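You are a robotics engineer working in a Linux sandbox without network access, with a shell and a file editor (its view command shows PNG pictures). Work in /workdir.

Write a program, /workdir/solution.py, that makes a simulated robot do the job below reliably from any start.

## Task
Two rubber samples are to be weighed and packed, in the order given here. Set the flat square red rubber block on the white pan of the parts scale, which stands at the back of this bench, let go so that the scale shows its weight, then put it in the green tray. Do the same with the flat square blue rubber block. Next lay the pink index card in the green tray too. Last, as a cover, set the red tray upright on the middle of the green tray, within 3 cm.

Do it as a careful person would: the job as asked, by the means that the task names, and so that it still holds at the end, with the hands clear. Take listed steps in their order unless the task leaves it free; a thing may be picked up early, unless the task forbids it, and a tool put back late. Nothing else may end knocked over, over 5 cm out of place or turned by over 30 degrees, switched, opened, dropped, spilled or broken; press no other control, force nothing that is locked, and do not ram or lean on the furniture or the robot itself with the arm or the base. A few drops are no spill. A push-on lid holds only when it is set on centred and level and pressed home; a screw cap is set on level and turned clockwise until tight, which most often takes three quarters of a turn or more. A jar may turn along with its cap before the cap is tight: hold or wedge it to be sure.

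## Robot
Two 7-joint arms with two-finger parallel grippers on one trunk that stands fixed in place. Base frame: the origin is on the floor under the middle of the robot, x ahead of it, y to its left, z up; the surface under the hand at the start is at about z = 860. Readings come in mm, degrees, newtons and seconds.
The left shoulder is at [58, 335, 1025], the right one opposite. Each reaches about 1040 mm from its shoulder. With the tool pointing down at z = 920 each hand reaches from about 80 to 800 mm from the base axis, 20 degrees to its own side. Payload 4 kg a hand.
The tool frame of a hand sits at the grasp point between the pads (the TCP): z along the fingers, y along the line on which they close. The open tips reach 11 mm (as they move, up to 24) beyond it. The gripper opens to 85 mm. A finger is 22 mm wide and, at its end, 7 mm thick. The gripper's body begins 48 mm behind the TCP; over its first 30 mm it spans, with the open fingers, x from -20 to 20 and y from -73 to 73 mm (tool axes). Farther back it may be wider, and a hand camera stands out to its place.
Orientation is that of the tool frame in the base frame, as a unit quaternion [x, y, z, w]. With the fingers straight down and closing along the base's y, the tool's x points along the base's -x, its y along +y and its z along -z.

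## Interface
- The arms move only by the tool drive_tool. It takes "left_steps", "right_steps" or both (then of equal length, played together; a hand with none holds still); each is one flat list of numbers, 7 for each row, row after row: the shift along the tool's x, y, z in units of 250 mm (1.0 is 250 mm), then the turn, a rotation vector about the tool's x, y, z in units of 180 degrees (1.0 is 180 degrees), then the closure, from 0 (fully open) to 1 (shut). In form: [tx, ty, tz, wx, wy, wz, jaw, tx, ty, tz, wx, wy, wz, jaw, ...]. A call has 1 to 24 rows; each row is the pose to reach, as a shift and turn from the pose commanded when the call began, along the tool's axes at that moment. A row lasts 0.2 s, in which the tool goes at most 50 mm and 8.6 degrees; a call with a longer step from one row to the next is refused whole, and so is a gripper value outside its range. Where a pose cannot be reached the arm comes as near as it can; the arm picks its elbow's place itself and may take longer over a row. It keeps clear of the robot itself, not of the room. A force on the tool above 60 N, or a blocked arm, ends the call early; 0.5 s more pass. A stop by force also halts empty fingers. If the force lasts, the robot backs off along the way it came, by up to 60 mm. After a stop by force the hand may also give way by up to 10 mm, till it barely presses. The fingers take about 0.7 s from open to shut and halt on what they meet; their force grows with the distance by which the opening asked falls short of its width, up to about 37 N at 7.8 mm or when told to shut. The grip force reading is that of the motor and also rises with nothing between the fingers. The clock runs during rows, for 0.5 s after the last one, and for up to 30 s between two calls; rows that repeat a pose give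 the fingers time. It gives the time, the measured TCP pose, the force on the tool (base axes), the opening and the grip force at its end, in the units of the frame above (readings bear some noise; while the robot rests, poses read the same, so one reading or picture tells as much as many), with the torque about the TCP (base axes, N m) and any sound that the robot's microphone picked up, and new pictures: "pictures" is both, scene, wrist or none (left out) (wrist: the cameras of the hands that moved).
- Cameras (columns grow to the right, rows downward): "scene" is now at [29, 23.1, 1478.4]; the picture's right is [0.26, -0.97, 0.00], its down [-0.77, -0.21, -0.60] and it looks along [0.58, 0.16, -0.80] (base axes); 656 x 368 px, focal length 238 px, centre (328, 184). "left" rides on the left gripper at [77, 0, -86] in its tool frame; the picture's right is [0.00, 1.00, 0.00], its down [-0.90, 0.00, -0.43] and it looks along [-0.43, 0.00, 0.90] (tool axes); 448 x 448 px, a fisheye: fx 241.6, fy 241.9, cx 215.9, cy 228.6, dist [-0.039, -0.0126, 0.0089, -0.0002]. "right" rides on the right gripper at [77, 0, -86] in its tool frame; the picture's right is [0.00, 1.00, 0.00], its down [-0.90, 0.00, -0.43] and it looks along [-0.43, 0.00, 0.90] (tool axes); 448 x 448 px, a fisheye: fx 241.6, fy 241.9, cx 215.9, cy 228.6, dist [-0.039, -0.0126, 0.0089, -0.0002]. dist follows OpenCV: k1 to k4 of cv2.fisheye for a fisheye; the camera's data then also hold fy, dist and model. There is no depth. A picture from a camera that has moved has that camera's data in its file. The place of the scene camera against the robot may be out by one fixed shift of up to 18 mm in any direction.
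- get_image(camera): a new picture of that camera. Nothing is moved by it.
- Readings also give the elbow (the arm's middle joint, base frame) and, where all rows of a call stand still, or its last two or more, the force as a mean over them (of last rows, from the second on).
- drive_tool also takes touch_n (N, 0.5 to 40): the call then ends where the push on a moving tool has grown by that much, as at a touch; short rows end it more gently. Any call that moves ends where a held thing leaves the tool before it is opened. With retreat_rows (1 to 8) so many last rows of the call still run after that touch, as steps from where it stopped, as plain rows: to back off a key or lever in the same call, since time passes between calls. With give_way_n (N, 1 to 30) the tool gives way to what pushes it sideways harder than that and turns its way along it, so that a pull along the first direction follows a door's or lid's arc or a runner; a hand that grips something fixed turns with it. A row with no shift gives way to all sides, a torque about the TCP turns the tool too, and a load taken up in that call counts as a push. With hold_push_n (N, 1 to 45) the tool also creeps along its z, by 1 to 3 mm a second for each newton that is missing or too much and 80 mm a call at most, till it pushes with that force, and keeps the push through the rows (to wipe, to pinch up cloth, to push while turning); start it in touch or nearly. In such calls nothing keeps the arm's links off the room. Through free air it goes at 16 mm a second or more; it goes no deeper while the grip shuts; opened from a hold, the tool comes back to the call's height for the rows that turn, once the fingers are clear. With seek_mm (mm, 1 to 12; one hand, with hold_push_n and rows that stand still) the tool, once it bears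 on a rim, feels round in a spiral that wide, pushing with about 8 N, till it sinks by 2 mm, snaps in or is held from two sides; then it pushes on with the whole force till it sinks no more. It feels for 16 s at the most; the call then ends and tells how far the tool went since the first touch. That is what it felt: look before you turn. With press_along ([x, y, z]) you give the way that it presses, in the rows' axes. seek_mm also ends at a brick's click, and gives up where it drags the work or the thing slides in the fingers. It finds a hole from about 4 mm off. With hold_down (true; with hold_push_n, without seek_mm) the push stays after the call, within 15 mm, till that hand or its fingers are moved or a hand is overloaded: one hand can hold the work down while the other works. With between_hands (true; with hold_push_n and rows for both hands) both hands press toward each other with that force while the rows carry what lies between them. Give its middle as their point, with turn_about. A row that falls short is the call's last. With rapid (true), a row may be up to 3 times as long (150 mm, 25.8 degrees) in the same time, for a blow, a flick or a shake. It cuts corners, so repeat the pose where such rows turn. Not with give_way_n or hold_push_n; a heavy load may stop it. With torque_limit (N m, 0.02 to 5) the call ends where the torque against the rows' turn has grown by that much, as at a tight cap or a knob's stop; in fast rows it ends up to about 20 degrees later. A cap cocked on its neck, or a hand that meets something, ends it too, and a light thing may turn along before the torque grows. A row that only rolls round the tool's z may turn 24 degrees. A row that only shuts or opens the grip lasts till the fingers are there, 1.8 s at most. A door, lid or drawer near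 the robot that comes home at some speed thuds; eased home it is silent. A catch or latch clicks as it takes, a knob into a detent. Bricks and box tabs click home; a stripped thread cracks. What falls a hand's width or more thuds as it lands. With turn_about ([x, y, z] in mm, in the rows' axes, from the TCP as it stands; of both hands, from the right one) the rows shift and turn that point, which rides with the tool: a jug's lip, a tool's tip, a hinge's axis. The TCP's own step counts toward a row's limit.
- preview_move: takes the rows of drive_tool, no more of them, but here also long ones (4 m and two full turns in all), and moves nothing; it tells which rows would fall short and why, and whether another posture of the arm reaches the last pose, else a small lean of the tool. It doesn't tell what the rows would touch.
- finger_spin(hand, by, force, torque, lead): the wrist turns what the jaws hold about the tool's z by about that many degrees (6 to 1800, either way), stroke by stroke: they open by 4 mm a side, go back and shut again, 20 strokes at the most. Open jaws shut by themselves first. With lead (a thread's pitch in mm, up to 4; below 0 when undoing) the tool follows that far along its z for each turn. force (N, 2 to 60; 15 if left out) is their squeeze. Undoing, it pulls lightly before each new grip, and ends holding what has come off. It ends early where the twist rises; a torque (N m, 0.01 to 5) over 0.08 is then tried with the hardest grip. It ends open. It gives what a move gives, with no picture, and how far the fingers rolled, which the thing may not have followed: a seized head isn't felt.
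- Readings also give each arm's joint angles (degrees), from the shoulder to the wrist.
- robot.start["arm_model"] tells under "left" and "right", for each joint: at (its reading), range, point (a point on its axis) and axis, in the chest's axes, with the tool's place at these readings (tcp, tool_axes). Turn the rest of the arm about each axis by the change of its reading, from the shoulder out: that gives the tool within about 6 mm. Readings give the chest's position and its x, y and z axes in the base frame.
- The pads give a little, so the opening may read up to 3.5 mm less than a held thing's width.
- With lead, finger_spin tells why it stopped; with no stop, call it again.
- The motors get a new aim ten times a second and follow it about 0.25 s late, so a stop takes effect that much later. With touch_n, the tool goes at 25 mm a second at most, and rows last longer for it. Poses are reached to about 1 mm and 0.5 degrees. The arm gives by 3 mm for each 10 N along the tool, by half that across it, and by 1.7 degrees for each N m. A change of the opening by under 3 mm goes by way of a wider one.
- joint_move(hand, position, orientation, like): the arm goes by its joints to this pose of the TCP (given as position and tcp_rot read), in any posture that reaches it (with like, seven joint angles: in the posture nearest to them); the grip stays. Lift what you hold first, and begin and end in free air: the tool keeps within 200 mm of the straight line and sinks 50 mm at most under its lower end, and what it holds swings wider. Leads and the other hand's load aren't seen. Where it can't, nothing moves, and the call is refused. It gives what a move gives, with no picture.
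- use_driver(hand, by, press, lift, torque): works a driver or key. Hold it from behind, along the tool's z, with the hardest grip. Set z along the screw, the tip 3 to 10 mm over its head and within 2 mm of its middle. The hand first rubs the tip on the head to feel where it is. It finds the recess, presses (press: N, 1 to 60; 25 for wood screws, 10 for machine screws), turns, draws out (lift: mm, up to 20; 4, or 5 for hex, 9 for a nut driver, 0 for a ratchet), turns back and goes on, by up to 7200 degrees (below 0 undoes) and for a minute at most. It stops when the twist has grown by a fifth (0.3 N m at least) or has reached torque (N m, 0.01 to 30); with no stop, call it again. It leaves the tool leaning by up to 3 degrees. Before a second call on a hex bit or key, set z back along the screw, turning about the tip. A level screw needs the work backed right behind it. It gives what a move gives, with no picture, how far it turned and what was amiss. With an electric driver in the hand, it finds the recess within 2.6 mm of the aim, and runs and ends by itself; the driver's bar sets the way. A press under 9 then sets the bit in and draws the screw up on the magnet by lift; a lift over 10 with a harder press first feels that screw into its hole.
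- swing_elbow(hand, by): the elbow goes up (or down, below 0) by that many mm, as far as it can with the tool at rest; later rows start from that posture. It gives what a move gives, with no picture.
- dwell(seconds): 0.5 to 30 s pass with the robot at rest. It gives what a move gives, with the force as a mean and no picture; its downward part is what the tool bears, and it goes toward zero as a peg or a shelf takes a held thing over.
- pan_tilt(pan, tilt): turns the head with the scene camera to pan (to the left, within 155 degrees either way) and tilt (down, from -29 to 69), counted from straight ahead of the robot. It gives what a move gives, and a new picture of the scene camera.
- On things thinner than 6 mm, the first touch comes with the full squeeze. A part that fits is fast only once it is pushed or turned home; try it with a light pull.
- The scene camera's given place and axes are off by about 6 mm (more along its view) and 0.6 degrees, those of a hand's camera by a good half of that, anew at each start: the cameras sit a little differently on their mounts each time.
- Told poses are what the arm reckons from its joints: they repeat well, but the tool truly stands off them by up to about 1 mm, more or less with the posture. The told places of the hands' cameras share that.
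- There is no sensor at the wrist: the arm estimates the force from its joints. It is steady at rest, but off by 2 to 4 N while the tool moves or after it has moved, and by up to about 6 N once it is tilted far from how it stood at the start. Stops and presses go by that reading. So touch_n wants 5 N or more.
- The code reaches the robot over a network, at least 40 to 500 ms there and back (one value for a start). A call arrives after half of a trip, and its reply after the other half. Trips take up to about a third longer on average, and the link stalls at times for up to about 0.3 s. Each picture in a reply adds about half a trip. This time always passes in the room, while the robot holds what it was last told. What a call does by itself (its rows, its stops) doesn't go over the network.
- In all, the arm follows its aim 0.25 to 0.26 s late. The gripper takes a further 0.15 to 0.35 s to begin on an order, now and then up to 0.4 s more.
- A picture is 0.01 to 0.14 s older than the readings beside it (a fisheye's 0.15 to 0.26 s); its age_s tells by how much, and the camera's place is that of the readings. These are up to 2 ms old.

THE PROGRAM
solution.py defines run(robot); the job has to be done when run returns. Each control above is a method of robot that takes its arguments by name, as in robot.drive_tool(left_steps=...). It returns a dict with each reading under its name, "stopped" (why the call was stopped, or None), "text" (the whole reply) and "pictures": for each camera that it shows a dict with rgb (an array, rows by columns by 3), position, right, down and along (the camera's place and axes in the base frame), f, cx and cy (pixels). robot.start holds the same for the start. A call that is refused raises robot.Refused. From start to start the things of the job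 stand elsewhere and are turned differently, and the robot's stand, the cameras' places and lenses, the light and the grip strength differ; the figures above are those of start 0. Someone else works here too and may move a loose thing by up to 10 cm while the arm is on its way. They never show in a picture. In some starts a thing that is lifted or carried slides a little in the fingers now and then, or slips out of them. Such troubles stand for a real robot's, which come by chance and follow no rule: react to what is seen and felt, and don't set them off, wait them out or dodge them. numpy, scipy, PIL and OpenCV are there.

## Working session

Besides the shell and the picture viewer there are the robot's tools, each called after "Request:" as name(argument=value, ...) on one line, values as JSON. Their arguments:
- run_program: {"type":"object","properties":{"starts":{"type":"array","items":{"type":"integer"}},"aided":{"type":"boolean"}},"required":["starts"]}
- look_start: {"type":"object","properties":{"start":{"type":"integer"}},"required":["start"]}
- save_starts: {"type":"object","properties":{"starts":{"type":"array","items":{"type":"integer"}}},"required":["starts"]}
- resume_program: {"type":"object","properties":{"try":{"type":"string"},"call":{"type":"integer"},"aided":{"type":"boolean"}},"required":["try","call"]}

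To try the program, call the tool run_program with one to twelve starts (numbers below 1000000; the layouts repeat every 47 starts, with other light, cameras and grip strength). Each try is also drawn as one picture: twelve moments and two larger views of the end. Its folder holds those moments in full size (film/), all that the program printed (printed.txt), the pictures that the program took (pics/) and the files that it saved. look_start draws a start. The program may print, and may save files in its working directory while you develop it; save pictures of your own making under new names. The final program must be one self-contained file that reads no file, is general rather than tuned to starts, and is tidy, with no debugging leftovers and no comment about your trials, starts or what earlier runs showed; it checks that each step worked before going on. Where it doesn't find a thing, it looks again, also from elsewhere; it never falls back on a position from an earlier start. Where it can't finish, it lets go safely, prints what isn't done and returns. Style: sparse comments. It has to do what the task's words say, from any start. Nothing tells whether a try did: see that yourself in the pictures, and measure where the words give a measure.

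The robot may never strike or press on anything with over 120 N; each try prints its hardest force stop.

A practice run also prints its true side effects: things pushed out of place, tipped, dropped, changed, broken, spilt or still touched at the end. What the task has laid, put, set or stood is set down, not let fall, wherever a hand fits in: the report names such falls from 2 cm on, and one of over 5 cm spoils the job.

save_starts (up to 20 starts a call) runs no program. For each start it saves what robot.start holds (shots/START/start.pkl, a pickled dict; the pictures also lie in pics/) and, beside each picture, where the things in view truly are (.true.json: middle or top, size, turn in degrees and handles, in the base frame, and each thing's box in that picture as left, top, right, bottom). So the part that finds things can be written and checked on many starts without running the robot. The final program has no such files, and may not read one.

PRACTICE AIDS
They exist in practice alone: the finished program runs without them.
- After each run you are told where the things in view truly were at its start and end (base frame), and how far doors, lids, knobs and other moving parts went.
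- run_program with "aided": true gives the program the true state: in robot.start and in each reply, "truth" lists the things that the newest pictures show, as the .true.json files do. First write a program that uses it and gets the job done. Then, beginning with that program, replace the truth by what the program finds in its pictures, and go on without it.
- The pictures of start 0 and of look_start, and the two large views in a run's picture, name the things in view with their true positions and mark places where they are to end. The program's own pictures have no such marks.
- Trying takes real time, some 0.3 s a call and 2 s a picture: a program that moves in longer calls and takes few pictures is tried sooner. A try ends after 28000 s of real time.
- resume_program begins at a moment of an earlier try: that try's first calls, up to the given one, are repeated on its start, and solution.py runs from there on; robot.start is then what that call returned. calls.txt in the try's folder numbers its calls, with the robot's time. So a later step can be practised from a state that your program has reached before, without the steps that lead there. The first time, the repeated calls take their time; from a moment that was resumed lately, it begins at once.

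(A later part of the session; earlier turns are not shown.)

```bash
                if fit.good(4, 0.5) and inside == (height > BENCH):
                    self.record(thing, fit.pose)
                    return True
        return False

    def adopt(self, thing, T, views):
        T = T if T[2, 2] > 0 else thing.flipped(T)
        if thing in self.blocks:
            T = self.label_up(thing, T, views)
        if T[2, 2] > math.cos(math.radians(4.5)):
            floor = self.world.floor(T[:3, 3])
            T = pose((*T[:2, 3], floor if abs(T[2, 3] - floor) < 4 else T[2, 3]), yaw_of(T))
        thing.views = views
        self.record(thing, T)

    def label_up(self, block, T, views):
        """Of the two poses that fit a block, the one whose upper face bears the label."""
        sides = [T, block.flipped(T)]
        evidence = [label_contrast(views, block, side) for side in sides]
        if not max(evidence)[0]:
            outward = (T[:2, 3] - SHOULDER[:2]) / norm(T[:2, 3] - SHOULDER[:2])
            facing = T[:2, 2] * (1 if T[:2, 2] @ outward > 0 else -1)
            views.append(self.look_from(self.above(T[:2, 3] + 110 * facing - 60 * outward, 110)))
            evidence = [label_contrast(views, block, side) for side in sides]
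        shown = int(evidence[1] > evidence[0])
        return sides[shown if evidence[shown][1] > 0.18 or not evidence[shown][0] else 1 - shown]

    # ---- moving

    def go(self, *waypoints, **options):
        stopped = self.arm.move(*waypoints, **options)
        if stopped and self.held and "left the tool" in stopped:
            self.arm.wait()
        self.check_hold()
        return stopped

    def travel(self, goal, descend=True):
        goal = tool_coordinates(within_reach(goal)) if goal.ndim == 2 else goal
        body, load = hand_points(int(self.arm.opening)), None
        if self.held:
            load = apply(self.grip, self.held.points)
            body = np.concatenate([body, load])
        lowest = BENCH + (-6 if self.held and self.grasp.flush else 28)
        track = self.world.route(self.arm.coordinates, goal, body, load, lowest)
        stopped = self.go(*track, *[goal][:descend], step=30 if self.held else 40, turn=6.5)
        if stopped:
            raise Setback(f"the arm was stopped on its way ({stopped})")

    def lower(self, target, beyond=0.0, up=UP):
        """Goes down to the target and beyond mm on, till it touches; returns how far above the target it ends."""
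        def height():
            return (self.arm.pose[:3, 3] - target[:3, 3]) @ up

        if height() > 10:
            self.go(shifted(target, 8 * up), step=5, turn=2, touch_n=9)
        for _ in range(3):
            before = height()
            if not self.go(shifted(target, -beyond * up), step=2, turn=2, touch_n=5.5) \
                    or height() < 2.5 or before - height() < 2.5:
                break
        return height()

    def rise(self, by, up=UP):
        self.go(within_reach(shifted(self.arm.pose, by * up)), step=12 if self.held else 15, turn=3)

    # ---- picking up

    def choose_grasp(self, thing, targets, aside):
        """The best grasp, and whether it serves only to set the thing aside for a better one."""
        grasps = list((tray_grasps if thing.wall else card_grasps if thing is self.card else block_grasps)(thing))
        secure = [grasp for grasp in grasps if not grasp.flush]
        plans = [(cost, grasp, False) for cost, grasp in self.world.ranked_grasps(thing, secure, targets())]
        if aside and min([plan[0] for plan in plans], default=np.inf) > DETOUR_COST:
            plans += [(cost + DETOUR_COST, grasp, True) for cost, grasp in self.world.ranked_grasps(thing, grasps, aside())]
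        for cost, grasp, detour in sorted(plans, key=lambda plan: plan[0])[:8]:
            tool = thing.pose @ grasp.before
            if cost < WORST_COST and self.arm.can_follow(within_reach(shifted(tool, 80 * UP)), tool):
                return grasp, detour
        raise OutOfReach(f"no grasp on the {thing.name} is in reach")

    def pick(self, thing, targets, aside):
        """Picks a thing up; tells whether it has to be set aside first."""
        for _ in range(5):
            if thing.pose is None:
                self.find(thing)
            grasp, detour = self.choose_grasp(thing, targets, aside)
            self.arm.set_opening(grasp.opening)
            tool, expected = thing.pose @ grasp.before, thing.pose
            up = upward(tool[:3, 1])
            tips = apply(tool, tip_reach(grasp.width) * UP)
            clear = np.clip(((apply(thing.pose, thing.points) - tips) @ up).max(), 2, 35)
            self.travel(shifted(tool, (clear + 75) * up))
            if not self.track(self.look(), thing):
                self.find(thing)
            elif self.near(thing, expected, 10):
                expected = thing.pose
                self.go(within_reach(shifted(thing.pose @ grasp.before, (clear + 10) * up)), step=15, turn=3)
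                if self.washed_out(thing) or self.track(self.look(), thing, 0.25) and self.near(thing, expected, 4):
                    self.close_on(thing, grasp, up)
                    return detour
                self.rise(50, up)
        raise Setback(f"the {thing.name} does not stay in view")

    def close_on(self, thing, grasp, up):
        target = thing.pose @ grasp.before
        self.go(within_reach(shifted(target, ((self.arm.pose - target)[:3, 3] @ up) * up)), step=5, turn=2)
        obstructed = self.lower(target, 7 if grasp.flush else 0, up) > 4
        if not obstructed:
            self.arm.set_opening(grasp.width - 10 if thing is self.card else 0)
        if obstructed or not -2.5 < self.arm.opening - grasp.width < (3 if np.allclose(grasp.before, grasp.after) else 18):
            self.arm.set_opening(grasp.opening)
            self.rise(50, up)
            thing.pose = None
            raise Setback(f"the fingers did not get hold of the {thing.name}")
        self.source = self.arm.pose
        self.held, self.grasp = thing, grasp
        self.grip = inverse(self.source) @ target @ inverse(grasp.after)
        thing.pose, thing.views = None, []
        self.packed.pop(thing, None)
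        if not grasp.flush:
            self.rise(30, up)
            self.look()

    # ---- setting down

    def choose_placement(self, targets):
        options = self.world.placements(self.held, self.arm.pose, self.grip, targets(), release_opening(self.grasp.width),
                                        self.world.height_map())
        for cost, tool in options[:5]:
            if cost < WORST_COST and self.arm.can_follow(within_reach(shifted(tool, 70 * UP)), tool):
                return tool
        raise Setback(f"there is no way to set the {self.held.name} down there")

    def place(self, targets, base=None):
        """Sets the held thing down on one of the targets; base is the loose thing that they belong to."""
        thing = self.held
        for _ in range(5):
            tool = self.choose_placement(targets)
            if self.grasp.flush:
                self.travel(shifted(tool, 8 * UP))
                self.go(shifted(tool, 2 * UP), step=3)
                return self.release()
            hover = shifted(tool, (45 if base and thing in self.blocks else 30) * UP)
            if thing.wall:
                inward = (tool @ self.grip)[:3, 3] - tool[:3, 3]
                aside = 45 * np.sign(inward @ tool[:3, 1]) * tool[:3, 1] - 30 * tool[:3, 0]
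                hover = shifted(hover, aside * (1, 1, 0))
            expected = base and base.pose
            self.travel(hover)
            view = self.look()
            if base and not self.track(view, base, 0.2):
                if not self.resight(base, [view, self.head_view()], 0.3):
                    self.find(base)
            if base and not self.near(base, expected, 8):
                continue
            previous, tool = tool, self.choose_placement(targets)
            if difference(previous, tool)[0] > 25 or difference(previous, tool)[1] > 20:
                continue
            self.go(within_reach(shifted(tool, (hover[2, 3] - previous[2, 3]) * UP)), step=12, turn=3)
            if -8 < self.lower(tool, beyond=10) < (12 if thing is self.card else 8):
                return self.release()
            self.rise(45)
        raise Setback(f"the {thing.name} could not be set down")

    def release(self):
        thing, self.held = self.held, None
        self.record(thing, self.arm.pose @ self.grip)
        self.arm.set_opening(release_opening(self.grasp.width))
        self.go(within_reach(shifted(self.arm.pose, 35 * UP)), step=8, turn=2)
        self.rise(55)

    def put_back(self):
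        """Sets the held thing down where it was taken, or failing that right here."""
        thing = self.held
        try:
            self.travel(shifted(self.source, 30 * UP))
        except Setback:
            if not self.held:
                raise
        self.lower(shifted(self.arm.pose, (BENCH - apply(self.arm.pose @ self.grip, thing.points)[:, 2].min()) * UP), 3)
        self.release()
        thing.pose = None

    def inspect(self, thing, height):
        """Finds out how a thing lies that was just set down level at that height."""
        self.record(thing, pose((*thing.last_spot, height), yaw_of(thing.pose)))
        view = self.look()
        if norm(thing.last_spot - self.green_tray.last_spot) < 80 and not thing.wall:
            self.track(view, self.green_tray)
        if not self.track(view, thing):
            self.find(thing)


# ---------------------------------------------------------------- the job

ATTEMPTS = 12


def as_targets(pairs):
    poses, costs = zip(*pairs)
    return np.array(poses), np.array(costs, float)


class Job(Worker):
    # ---- where things go; each target is a pose, with a cost, whose height is that of the support

    def on_pan(self):
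        return as_targets((self.world.pan @ pose((*spot, 0), yaw), norm(spot) / 10)
                          for spot in ((0, 0), (-12, 18), (0, 25), (15, 20)) for yaw in range(0, 360, 10))

    def in_tray(self, block):
        tray, targets = self.green_tray, []
        others = [other for other in self.packed if other is not block]
        for x, y, yaw in itertools.product((-40, -33, -27, 27, 33, 40), (-12, 0, 12), range(0, 360, 15)):
            T = tray.pose @ pose((x, y, WALL), yaw)
            rim = apply(T, block.points[block.points[:, 2] > 15])
            gap = min(other.distance(rim).min() for other in [tray] + others)
            side_room = abs(x) - 22 * (abs(math.cos(math.radians(yaw))) + abs(math.sin(math.radians(yaw))))
            targets.append((T, (max(0, 10 - gap) / 2) ** 2 + (max(0, 8 - side_room) / 4) ** 2 + abs(y) / 10
                            + abs(abs(x) - 33) / 12 + abs(wrap(yaw, 90)) / 40))
        return as_targets(targets)

    def on_blocks(self):
        return as_targets((self.green_tray.pose @ pose((x, y, WALL + self.red_block.size[2]), yaw), abs(x) + abs(y))
                          for x in (-2, 0, 2) for y in (-2, 0, 2) for yaw in (0, 180))

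    def on_green_tray(self):
        return as_targets((self.green_tray.pose @ pose(self.green_tray.size * UP, yaw), 0) for yaw in (0, 180))

    def on_bare_bench(self, block):
        """Poses from which a block ends label up, or else a quarter turn nearer to that."""
        pitches = {0: 0, 25: 2, 45: 6}
        if block.pose is None or block.pose[2, 2] < -0.3:
            pitches.update({90: 20, 180: 60})
        return as_targets((pose((*spot, BENCH), yaw) @ pose(turn=(pitch, 0, 0)) @ pose(yaw=side), cost + extra)
                          for spot, cost in self.world.clear_spots(block.last_spot) for pitch, extra in pitches.items()
                          for yaw in range(0, 360, 20) for side in range(0, 360, 90))

    def over_edge(self):
        """Poses of the card with one end beyond the edge of the bench, where the fingers can take it deeply."""
        card, targets = self.card, []
        heights, y = self.world.height_map(3, modelled=True), self.world.clutter.left_edge - 30
        for x, yaw in itertools.product(range(340, 720, 15), (-90, 90)):
            T = pose((x, y, BENCH), yaw)
            covered = heights[self.world.clutter.cells(apply(T, card.points * (1.3, 1.6, 1)))] > BENCH + 10
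            targets.append((T, 60 * covered.mean() + 10 * covered.any() + abs(x - card.last_spot[0]) / 60))
        return as_targets(targets)

    # ---- checks

    def weighed(self, block):
        self.robot.dwell(seconds=2)
        return block.level and abs(block.pose[2, 3] - PAN_TOP) < 4 and block.lies_within(self.world.pan, PAN_HALF - 3)

    def stowed(self, thing):
        tray = self.green_tray
        if thing.pose[2, 2] < 0.98 or apply(thing.pose, thing.points)[:, 2].max() > BENCH + tray.size[2] \
                or not thing.lies_within(tray.pose, tray.high[:2]):
            return False
        self.packed[thing] = inverse(tray.pose) @ thing.pose
        return True

    def covers(self, tray):
        below = self.green_tray
        return tray.level and abs(tray.pose[2, 3] - BENCH - below.size[2]) < 4 and norm(tray.last_spot - below.last_spot) < 14

    # ---- steps

    def transfer(self, thing, targets, base, check):
        """Brings a thing to one of the targets, and tries again till the check finds it there."""
        aside = None if thing.wall else self.over_edge if thing is self.card else lambda: self.on_bare_bench(thing)
        for _ in range(ATTEMPTS):
            try:
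                if self.held:
                    self.put_back()
                if base and base.pose is None:
                    self.find(base)
                if not self.pick(thing, targets, aside):
                    self.place(targets, base)
                    self.inspect(thing, targets()[0][0, 2, 3])
                    if check(thing):
                        return True
                    print(f"The {thing.name} does not lie as it should.")
                elif thing is self.card:
                    self.place(aside)
                    self.inspect(thing, BENCH)
                else:
                    self.place(aside)
                    thing.pose = None
            except OutOfReach as setback:
                if check(thing):
                    return True
                print(f"Setback: {setback}.")
                thing.pose = None
            except Setback as setback:
                print(f"Setback: {setback}.")
                self.back_off()
        return False

    def back_off(self):
        with contextlib.suppress(Setback):
            if not self.held:
                self.rise(60)

    def run(self):
        steps = []
        for block in self.blocks:
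            steps += [(f"weigh the {block.name}", block, self.on_pan, None, self.weighed),
                      (f"put the {block.name} in the green tray", block, functools.partial(self.in_tray, block),
                       self.green_tray, self.stowed)]
        steps += [("lay the index card in the green tray", self.card, self.on_blocks, self.green_tray, self.stowed),
                  ("set the red tray on the green tray", self.red_tray, self.on_green_tray, self.green_tray, self.covers)]
        try:
            self.survey()
            while steps and self.transfer(*steps[0][1:]):
                print("Done:", steps.pop(0)[0])
            if self.held:
                self.put_back()
        except Setback as setback:
            print(f"Setback: {setback}.")
        self.back_off()
        if steps:
            print("Not done:", "; ".join(step[0] for step in steps))


def run(robot):
    Job(robot).run()
E
python3 - <<'E'
import os; os.chdir('/workdir')
p='dev/p5_job.py'; s=open(p).read()
s=s.replace('''

class Worker:''','''GLARE = 244  # the bench's brightness from which on a camera no longer shows the card's pink
DETOUR_COST, WORST_COST = 40, 220


class Worker:''')
open(p,'w').write(s)
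p='dev/p0_head.py'; s=open(p).read()
s=s.replace("import functools\n","import contextlib\nimport functools\n")
s=s.replace('''

# ---------------------------------------------------------------- geometry''','''

class OutOfReach(Setback):
    """The fingers cannot get at a thing as it lies."""


# ---------------------------------------------------------------- geometry''')
open(p,'w').write(s)
p='dev/p1_see.py'; s=open(p).read()
a=s.index("def align("); b=s.index("PAN_TOP, PAN_HALF =")
s=s[:a]+'''def align(views, things):
    """Corrects the mount of the views' camera so that things whose poses are known fall on their outlines."""
    correction = views[0].correction
    for span in (30, 15, 8, 5) if things else ():
        edges = [(thing, Edges(view, thing, thing.pose, span)) for view in views for thing in things]
        correction[:], _ = solve(
            lambda x: np.concatenate([e.errors(thing.pose, e.view.told @ small_motion(x)) for thing, e in edges]),
            correction, (12, 12, 12, 0.6, 0.6, 0.6), max(0.6, span / 12))


'''+s[b:]
open(p,'w').write(s)
p='dev/p3_arm.py'; s=open(p).read()
s=s.replace('''    def set_opening(self''','''    def wait(self):
        return self.drive([0, 0, 0, 0, 0, 0, self.closure] * 3)

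    def set_opening(self''').replace('''            if not self.drive([0, 0, 0, 0, 0, 0, self.closure] * 3):''','''            if not self.wait():''')
open(p,'w').write(s)

p='dev/debug.py'; s=open(p).read()
s=s.replace("correction=j.correction,","correction=j.hand_correction,").replace("s.correction.round(2)","s.hand_correction.round(2), s.head_correction.round(1), s.dazzled")
s=s.replace("_wrap(Job, 'choose_grasp', lambda s, g, dt, t, *a: _say('grasp', t.name, _f(t.pose @ g.before), 'open', g.opening, 'cost %.1f cpu %.1f' % (g.cost, dt)))",
"_wrap(Job, 'choose_grasp', lambda s, g, dt, t, *a: _say('grasp', t.name, _f(t.pose @ g[0].before), 'open', g[0].opening, 'detour' * g[1], 'flush' * g[0].flush, 'cost %.1f cpu %.1f' % (g[0].cost, dt)))\n_wrap(World, 'ranked_grasps', lambda s, r, dt, *a: _say('   ranked', len(r), sorted(round(c, 1) for c, _ in r)[:3]))\n_wrap(Job, 'examine', lambda s, r, dt, t, spot: _say('examine', t.name, spot.round(), 'score %.2f' % r[0], r[1] is not None and _f(r[1])))\n_wrap(Job, 'resight', lambda s, r, dt, t, *a: r and _say('resight', t.name, _f(t.pose), _true(t, t.pose)) if r and _LAST.get(t.name) is not t.pose and not _LAST.__setitem__(t.name, t.pose) and not t.views and _MOVED(t) else None)")
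s=s.replace("_LOG = [];","_LAST = {}; _MOVED = lambda t: _LOG[-1]['poses'][t.name] is not t.pose; _LOG = [];")
s=s.replace("lambda s, r, dt, a, b, body, load=None:","lambda s, r, dt, a, b, body, load, low:")
s=s.replace("_say('FOUND', t.name, _f(t.pose),","_say('FOUND', t.name, _f(t.pose), 'up %.2f' % t.pose[2, 2],")
s=s.replace("_wrap(Job, 'measure_hold', lambda s, r, dt, v: _say(","_wrap(Job, 'measure_hold', lambda s, r, dt, v: s.held and _say(")
open(p,'w').write(s)
E
./build.sh dev && python3 -m pyflakes solution.py 2>/dev/null | head; python3 dev/t9.py 009_start0 009_start13 009_start41 009_start44 009_start18 | cut -c1-200
cat > dev/t16.py <<'E'
exec(open('dev/lib.py').read())
# offline planning on true layouts
for s in map(int,sys.argv[1:]) if sys.argv[1:] else range(47):
    P=true_poses(truth(s)); j=Job(_Fake()); w=j.world
    for t,n in zip(w.things,['redb','blueb','index card','green parts tray','red parts tray']): j.record(t,P[n]@np.eye(4)); t.pose[2,3]=BENCH
    w.pan=pose(P['parts scale pan'][:3,3]); w.clutter.bare+=1
    w.clutter.edge_votes[np.abs(Clutter.EDGE_YS[:-1]-(w.pan[1,3]+569)).argmin()]=1
    j.arm.can_follow=lambda *a:True
    out='%2d'%s; t0=time.time()
    def step(t,targets,aside):
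        global out
        for _ in range(3):
            gs=list((tray_grasps if t.wall else card_grasps if t is j.card else block_grasps)(t))
            g,d=j.choose_grasp(t,targets,aside); tool=t.pose@g.before; tg=aside if d else targets
            c0=posture_cost(tool)+g.cost+w.crowding(apply(tool,hand_points(g.opening)),w.height_map())
            t.pose=None; c,T=w.placements(t,tool,inverse(g.after),tg(),release_opening(g.width),w.height_map())[0]
            Q=T@inverse(g.after); j.record(t,pose((*Q[:2,3],tg()[0][0,2,3]),yaw_of(Q)))
            out+=' %s%.0f+%.0f'%('*'*d,c0,c)
            if not d: break
        out+=' |'
    for b in j.blocks:
        step(b,j.on_pan,lambda:j.on_bare_bench(b)); step(b,lambda:j.in_tray(b),lambda:j.on_bare_bench(b)); assert j.stowed(b)
    step(j.card,j.on_blocks,j.over_edge); assert j.stowed(j.card); step(j.red_tray,j.on_green_tray,None)
    print(out,'%.0fs'%(time.time()-t0),flush=True)
E
nproc; python3 dev/t16.py 0 3 41 44
```

```text
009_start0 rubb 100/130 nose 90/130 | rubb 100/130 nose 90/130 | 315.0
009_start13 nose 130/130 rubb 130/130 serv 40/50 | nose 130/130 rubb 130/130 serv 40/50 | 317.0
009_start41 nose 130/130 rubb 130/130 | nose 130/130 rubb 130/130 | 317.0
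009_start44 nose 90/130 rubb 100/130 | nose 90/130 rubb 100/130 | 265.0
009_start18 nose 130/130 rubb 90/130 | nose 130/130 rubb 80/130 | 267.0
2Traceback (most recent call last):
  File "/workdir/dev/t16.py", line 22, in <module>
    step(b,j.on_pan,lambda:j.on_bare_bench(b)); step(b,lambda:j.in_tray(b),lambda:j.on_bare_bench(b)); assert j.stowed(b)
    ~~~~^^^^^^^^^^^^^^^^^^^^^^^^^^^^^^^^^^^^^^
  File "/workdir/dev/t16.py", line 13, in step
    gs=list((tray_grasps if t.wall else card_grasps if t is j.card else block_grasps)(t))
  File "<string>", line 75, in block_grasps
AttributeError: 'Thing' object has no attribute 'level'
```

```bash
cd /workdir && ls -la . dev && cat build.sh && wc -l dev/p*.py && cat dev/p0_head.py
```

```text
.:
total 124
drwxr-xr-x  9 agent agent  4096 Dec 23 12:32 .
drwxr-xr-x 22 root  root   4096 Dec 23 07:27 ..
drwxr-xr-x  2 agent agent  4096 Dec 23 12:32 __pycache__
-rwxr-xr-x  1 agent agent   140 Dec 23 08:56 build.sh
drwxr-xr-x  2 agent agent  4096 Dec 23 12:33 dev
drwxr-xr-x  2 agent agent  4096 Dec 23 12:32 dev_backup_1
drwxr-xr-x  2 agent agent  4096 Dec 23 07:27 pics
drwxr-xr-x 19 agent agent  4096 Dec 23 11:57 runs
drwxr-xr-x 49 agent agent  4096 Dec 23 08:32 shots
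-rw-r--r--  1 agent agent 83408 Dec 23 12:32 solution.py
drwxr-xr-x  3 agent agent  4096 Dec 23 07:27 start0

dev:
total 18532
drwxr-xr-x 2 agent agent    4096 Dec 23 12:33 .
drwxr-xr-x 9 agent agent    4096 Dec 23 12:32 ..
-rw-r--r-- 1 agent agent    2012 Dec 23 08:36 base.py
-rw-r--r-- 1 agent agent    2574 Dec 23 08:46 col.py
-rw-r--r-- 1 agent agent    4348 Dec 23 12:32 debug.py
-rw-r--r-- 1 agent agent    1178 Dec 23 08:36 e1.py
-rw-r--r-- 1 agent agent    1276 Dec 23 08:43 e2.py
-rw-r--r-- 1 agent agent    2188 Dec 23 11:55 exp_card.py
-rw-r--r-- 1 agent agent    1550 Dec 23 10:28 exp_drop.py
-rw-r--r-- 1 agent agent    2570 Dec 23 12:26 lib.py
-rw-r--r-- 1 agent agent   15006 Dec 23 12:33 m.png
-rw-r--r-- 1 agent agent     529 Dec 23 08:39 mont.py
-rw-r--r-- 1 agent agent    4125 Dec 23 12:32 p0_head.py
-rw-r--r-- 1 agent agent   21857 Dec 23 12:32 p1_see.py
-rw-r--r-- 1 agent agent    7383 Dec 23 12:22 p2_search.py
-rw-r--r-- 1 agent agent    4333 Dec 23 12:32 p3_arm.py
-rw-r--r-- 1 agent agent   13660 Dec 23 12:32 p4_plan.py
-rw-r--r-- 1 agent agent   27702 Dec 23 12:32 p5_job.py
-rw-r--r-- 1 agent agent 4911583 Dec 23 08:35 sc0.png
-rw-r--r-- 1 agent agent 4660076 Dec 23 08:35 sc1.png
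-rw-r--r-- 1 agent agent 4726779 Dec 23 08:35 sc2.png
-rw-r--r-- 1 agent agent 4441673 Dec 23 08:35 sc3.png
-rw-r--r-- 1 agent agent    1489 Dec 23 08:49 t1.py
-rw-r--r-- 1 agent agent     631 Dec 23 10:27 t10.py
-rw-r--r-- 1 agent agent     286 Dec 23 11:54 t11.py
-rw-r--r-- 1 agent agent     424 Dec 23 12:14 t12.py
-rw-r--r-- 1 agent agent    1395 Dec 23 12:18 t13.py
-rw-r--r-- 1 agent agent    1729 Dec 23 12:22 t14.py
-rw-r--r-- 1 agent agent     861 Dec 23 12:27 t15.py
-rw-r--r-- 1 agent agent    1514 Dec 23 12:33 t16.py
-rw-r--r-- 1 agent agent     949 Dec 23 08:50 t2.py
-rw-r--r-- 1 agent agent    1174 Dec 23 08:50 t3.py
-rw-r--r-- 1 agent agent    1320 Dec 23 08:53 t4.py
-rw-r--r-- 1 agent agent     238 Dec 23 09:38 t5.py
-rw-r--r-- 1 agent agent     931 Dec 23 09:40 t6.py
-rw-r--r-- 1 agent agent     396 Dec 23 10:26 t7.py
-rw-r--r-- 1 agent agent     739 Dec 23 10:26 t8.py
-rw-r--r-- 1 agent agent     587 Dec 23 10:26 t9.py
-rw-r--r-- 1 agent agent    1030 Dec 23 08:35 tab.py
#!/bin/sh
cd /workdir
cat dev/p[0-9]_*.py > solution.py
[ "$1" = dev ] && cat dev/debug.py >> solution.py
python3 -m py_compile solution.py
  135 dev/p0_head.py
  424 dev/p1_see.py
  120 dev/p2_search.py
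  101 dev/p3_arm.py
  240 dev/p4_plan.py
  562 dev/p5_job.py
 1582 total
"""Weighs two rubber blocks, packs them and an index card in the green tray, and covers it with the red tray.

Lengths are mm, angles degrees, and poses 4 x 4 matrices in the base frame. The left hand does the work.
"""
import collections
import contextlib
import functools
import itertools
import math

import cv2
import numpy as np
from scipy import ndimage
from scipy.spatial.transform import Rotation

BENCH = 860.0
SHOULDER = np.array([60.0, 335.0, 1025.0])
WRIST_TO_TCP = 309.5
NEAREST, FARTHEST = 275.0, 728.0
FULL_OPENING = 85.0
WALL = 4.0
UP = np.array([0.0, 0.0, 1.0])


class Setback(Exception):
    """A step went wrong in a way that a fresh look and another attempt may cure."""


class OutOfReach(Setback):
    """The fingers cannot get at a thing as it lies."""


# ---------------------------------------------------------------- geometry

def pose(position=(0, 0, 0), yaw=0.0, turn=None):
    T = np.eye(4)
    T[:3, :3] = Rotation.from_rotvec((0, 0, yaw) if turn is None else turn, degrees=True).as_matrix()
    T[:3, 3] = position
    return T


def shifted(T, by):
    T = T.copy()
    T[..., :3, 3] += by
    return T


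def apply(T, points):
    return points @ np.swapaxes(T[..., :3, :3], -1, -2) + (T[:3, 3] if T.ndim == 2 else T[..., None, :3, 3])


def inverse(T):
    return np.linalg.inv(T)


def norm(v):
    return np.linalg.norm(v, axis=-1)


def yaw_of(T):
    return np.degrees(np.arctan2(T[..., 1, 0], T[..., 0, 0]))


def tilt_of(T):
    return np.degrees(np.arccos(np.clip(np.abs(T[..., 2, 2]), 0, 1)))


def upward(across):
    """The direction nearest to straight up that is square to the given one."""
    up = UP - across[2] * across
    return up / norm(up)


def wrap(angle, period=360.0):
    return (angle + period / 2) % period - period / 2


def difference(A, B):
    """Distance and angle between two poses."""
    return norm(A[:3, 3] - B[:3, 3]), math.degrees(Rotation.from_matrix(A[:3, :3].T @ B[:3, :3]).magnitude())


def leaning(lean):
    """The rotation that swings a downward axis by |lean| toward the horizontal direction of lean."""
    lean = np.asarray(lean, float)
    axis = np.stack([lean[..., 1], -lean[..., 0], np.zeros(lean.shape[:-1])], -1)
    return Rotation.from_rotvec(axis.reshape(-1, 3), degrees=True).as_matrix().reshape(lean.shape[:-1] + (3, 3))


def tool_pose(q):
    """Tool pose from (x, y, z, heading, lean x, lean y); at heading 0 the camera is on the robot's side."""
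    q = np.asarray(q, float)
    c, s = np.cos(np.radians(q[..., 3])), np.sin(np.radians(q[..., 3]))
    T = np.zeros(q.shape[:-1] + (4, 4))
    T[..., 0, 0], T[..., 0, 1], T[..., 1, 0], T[..., 1, 1], T[..., 2, 2], T[..., 3, 3] = -c, -s, -s, c, -1, 1
    T[..., :3, :3] = leaning(q[..., 4:]) @ T[..., :3, :3]
    T[..., :3, 3] = q[..., :3]
    return T


def wrist_offset(T):
    return T[..., :3, 3] - WRIST_TO_TCP * T[..., :3, 2] - SHOULDER


def azimuth(T):
    offset = wrist_offset(T)
    return np.degrees(np.arctan2(offset[..., 1], offset[..., 0]))


def tool_coordinates(T, near=None):
    """Inverse of tool_pose. The heading is the one within the last joint's travel, or the one nearest to near."""
    z = T[..., :3, 2]
    flat = np.maximum(norm(z[..., :2]), 1e-9)
    lean = z[..., :2] * (np.degrees(np.arctan2(flat, -z[..., 2])) / flat)[..., None]
    level = leaning(-lean) @ T[..., :3, :3]
    near = azimuth(T) + 180 if near is None else near
    heading = near + wrap(yaw_of(level) + 180 - near)
    return np.concatenate([T[..., :3, 3], np.asarray(heading)[..., None], lean], -1)


def within_reach(T, farthest=FARTHEST):
    """The poses, leant outward about the TCP just as far as the arm needs to reach them."""
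    T = np.array(T)
    stack = T.reshape(-1, 4, 4)
    for _ in range(30):
        offset = wrist_offset(stack)
        excess = norm(offset) - farthest
        over = (excess > 0) & (tilt_of(stack) < 64)
        if not over.any():
            break
        lean = offset[over, :2] * (np.minimum(excess[over] / 5.5 + 0.1, 5) / norm(offset[over, :2]))[:, None]
        stack[over, :3, :3] = leaning(lean) @ stack[over, :3, :3]
    return T
```

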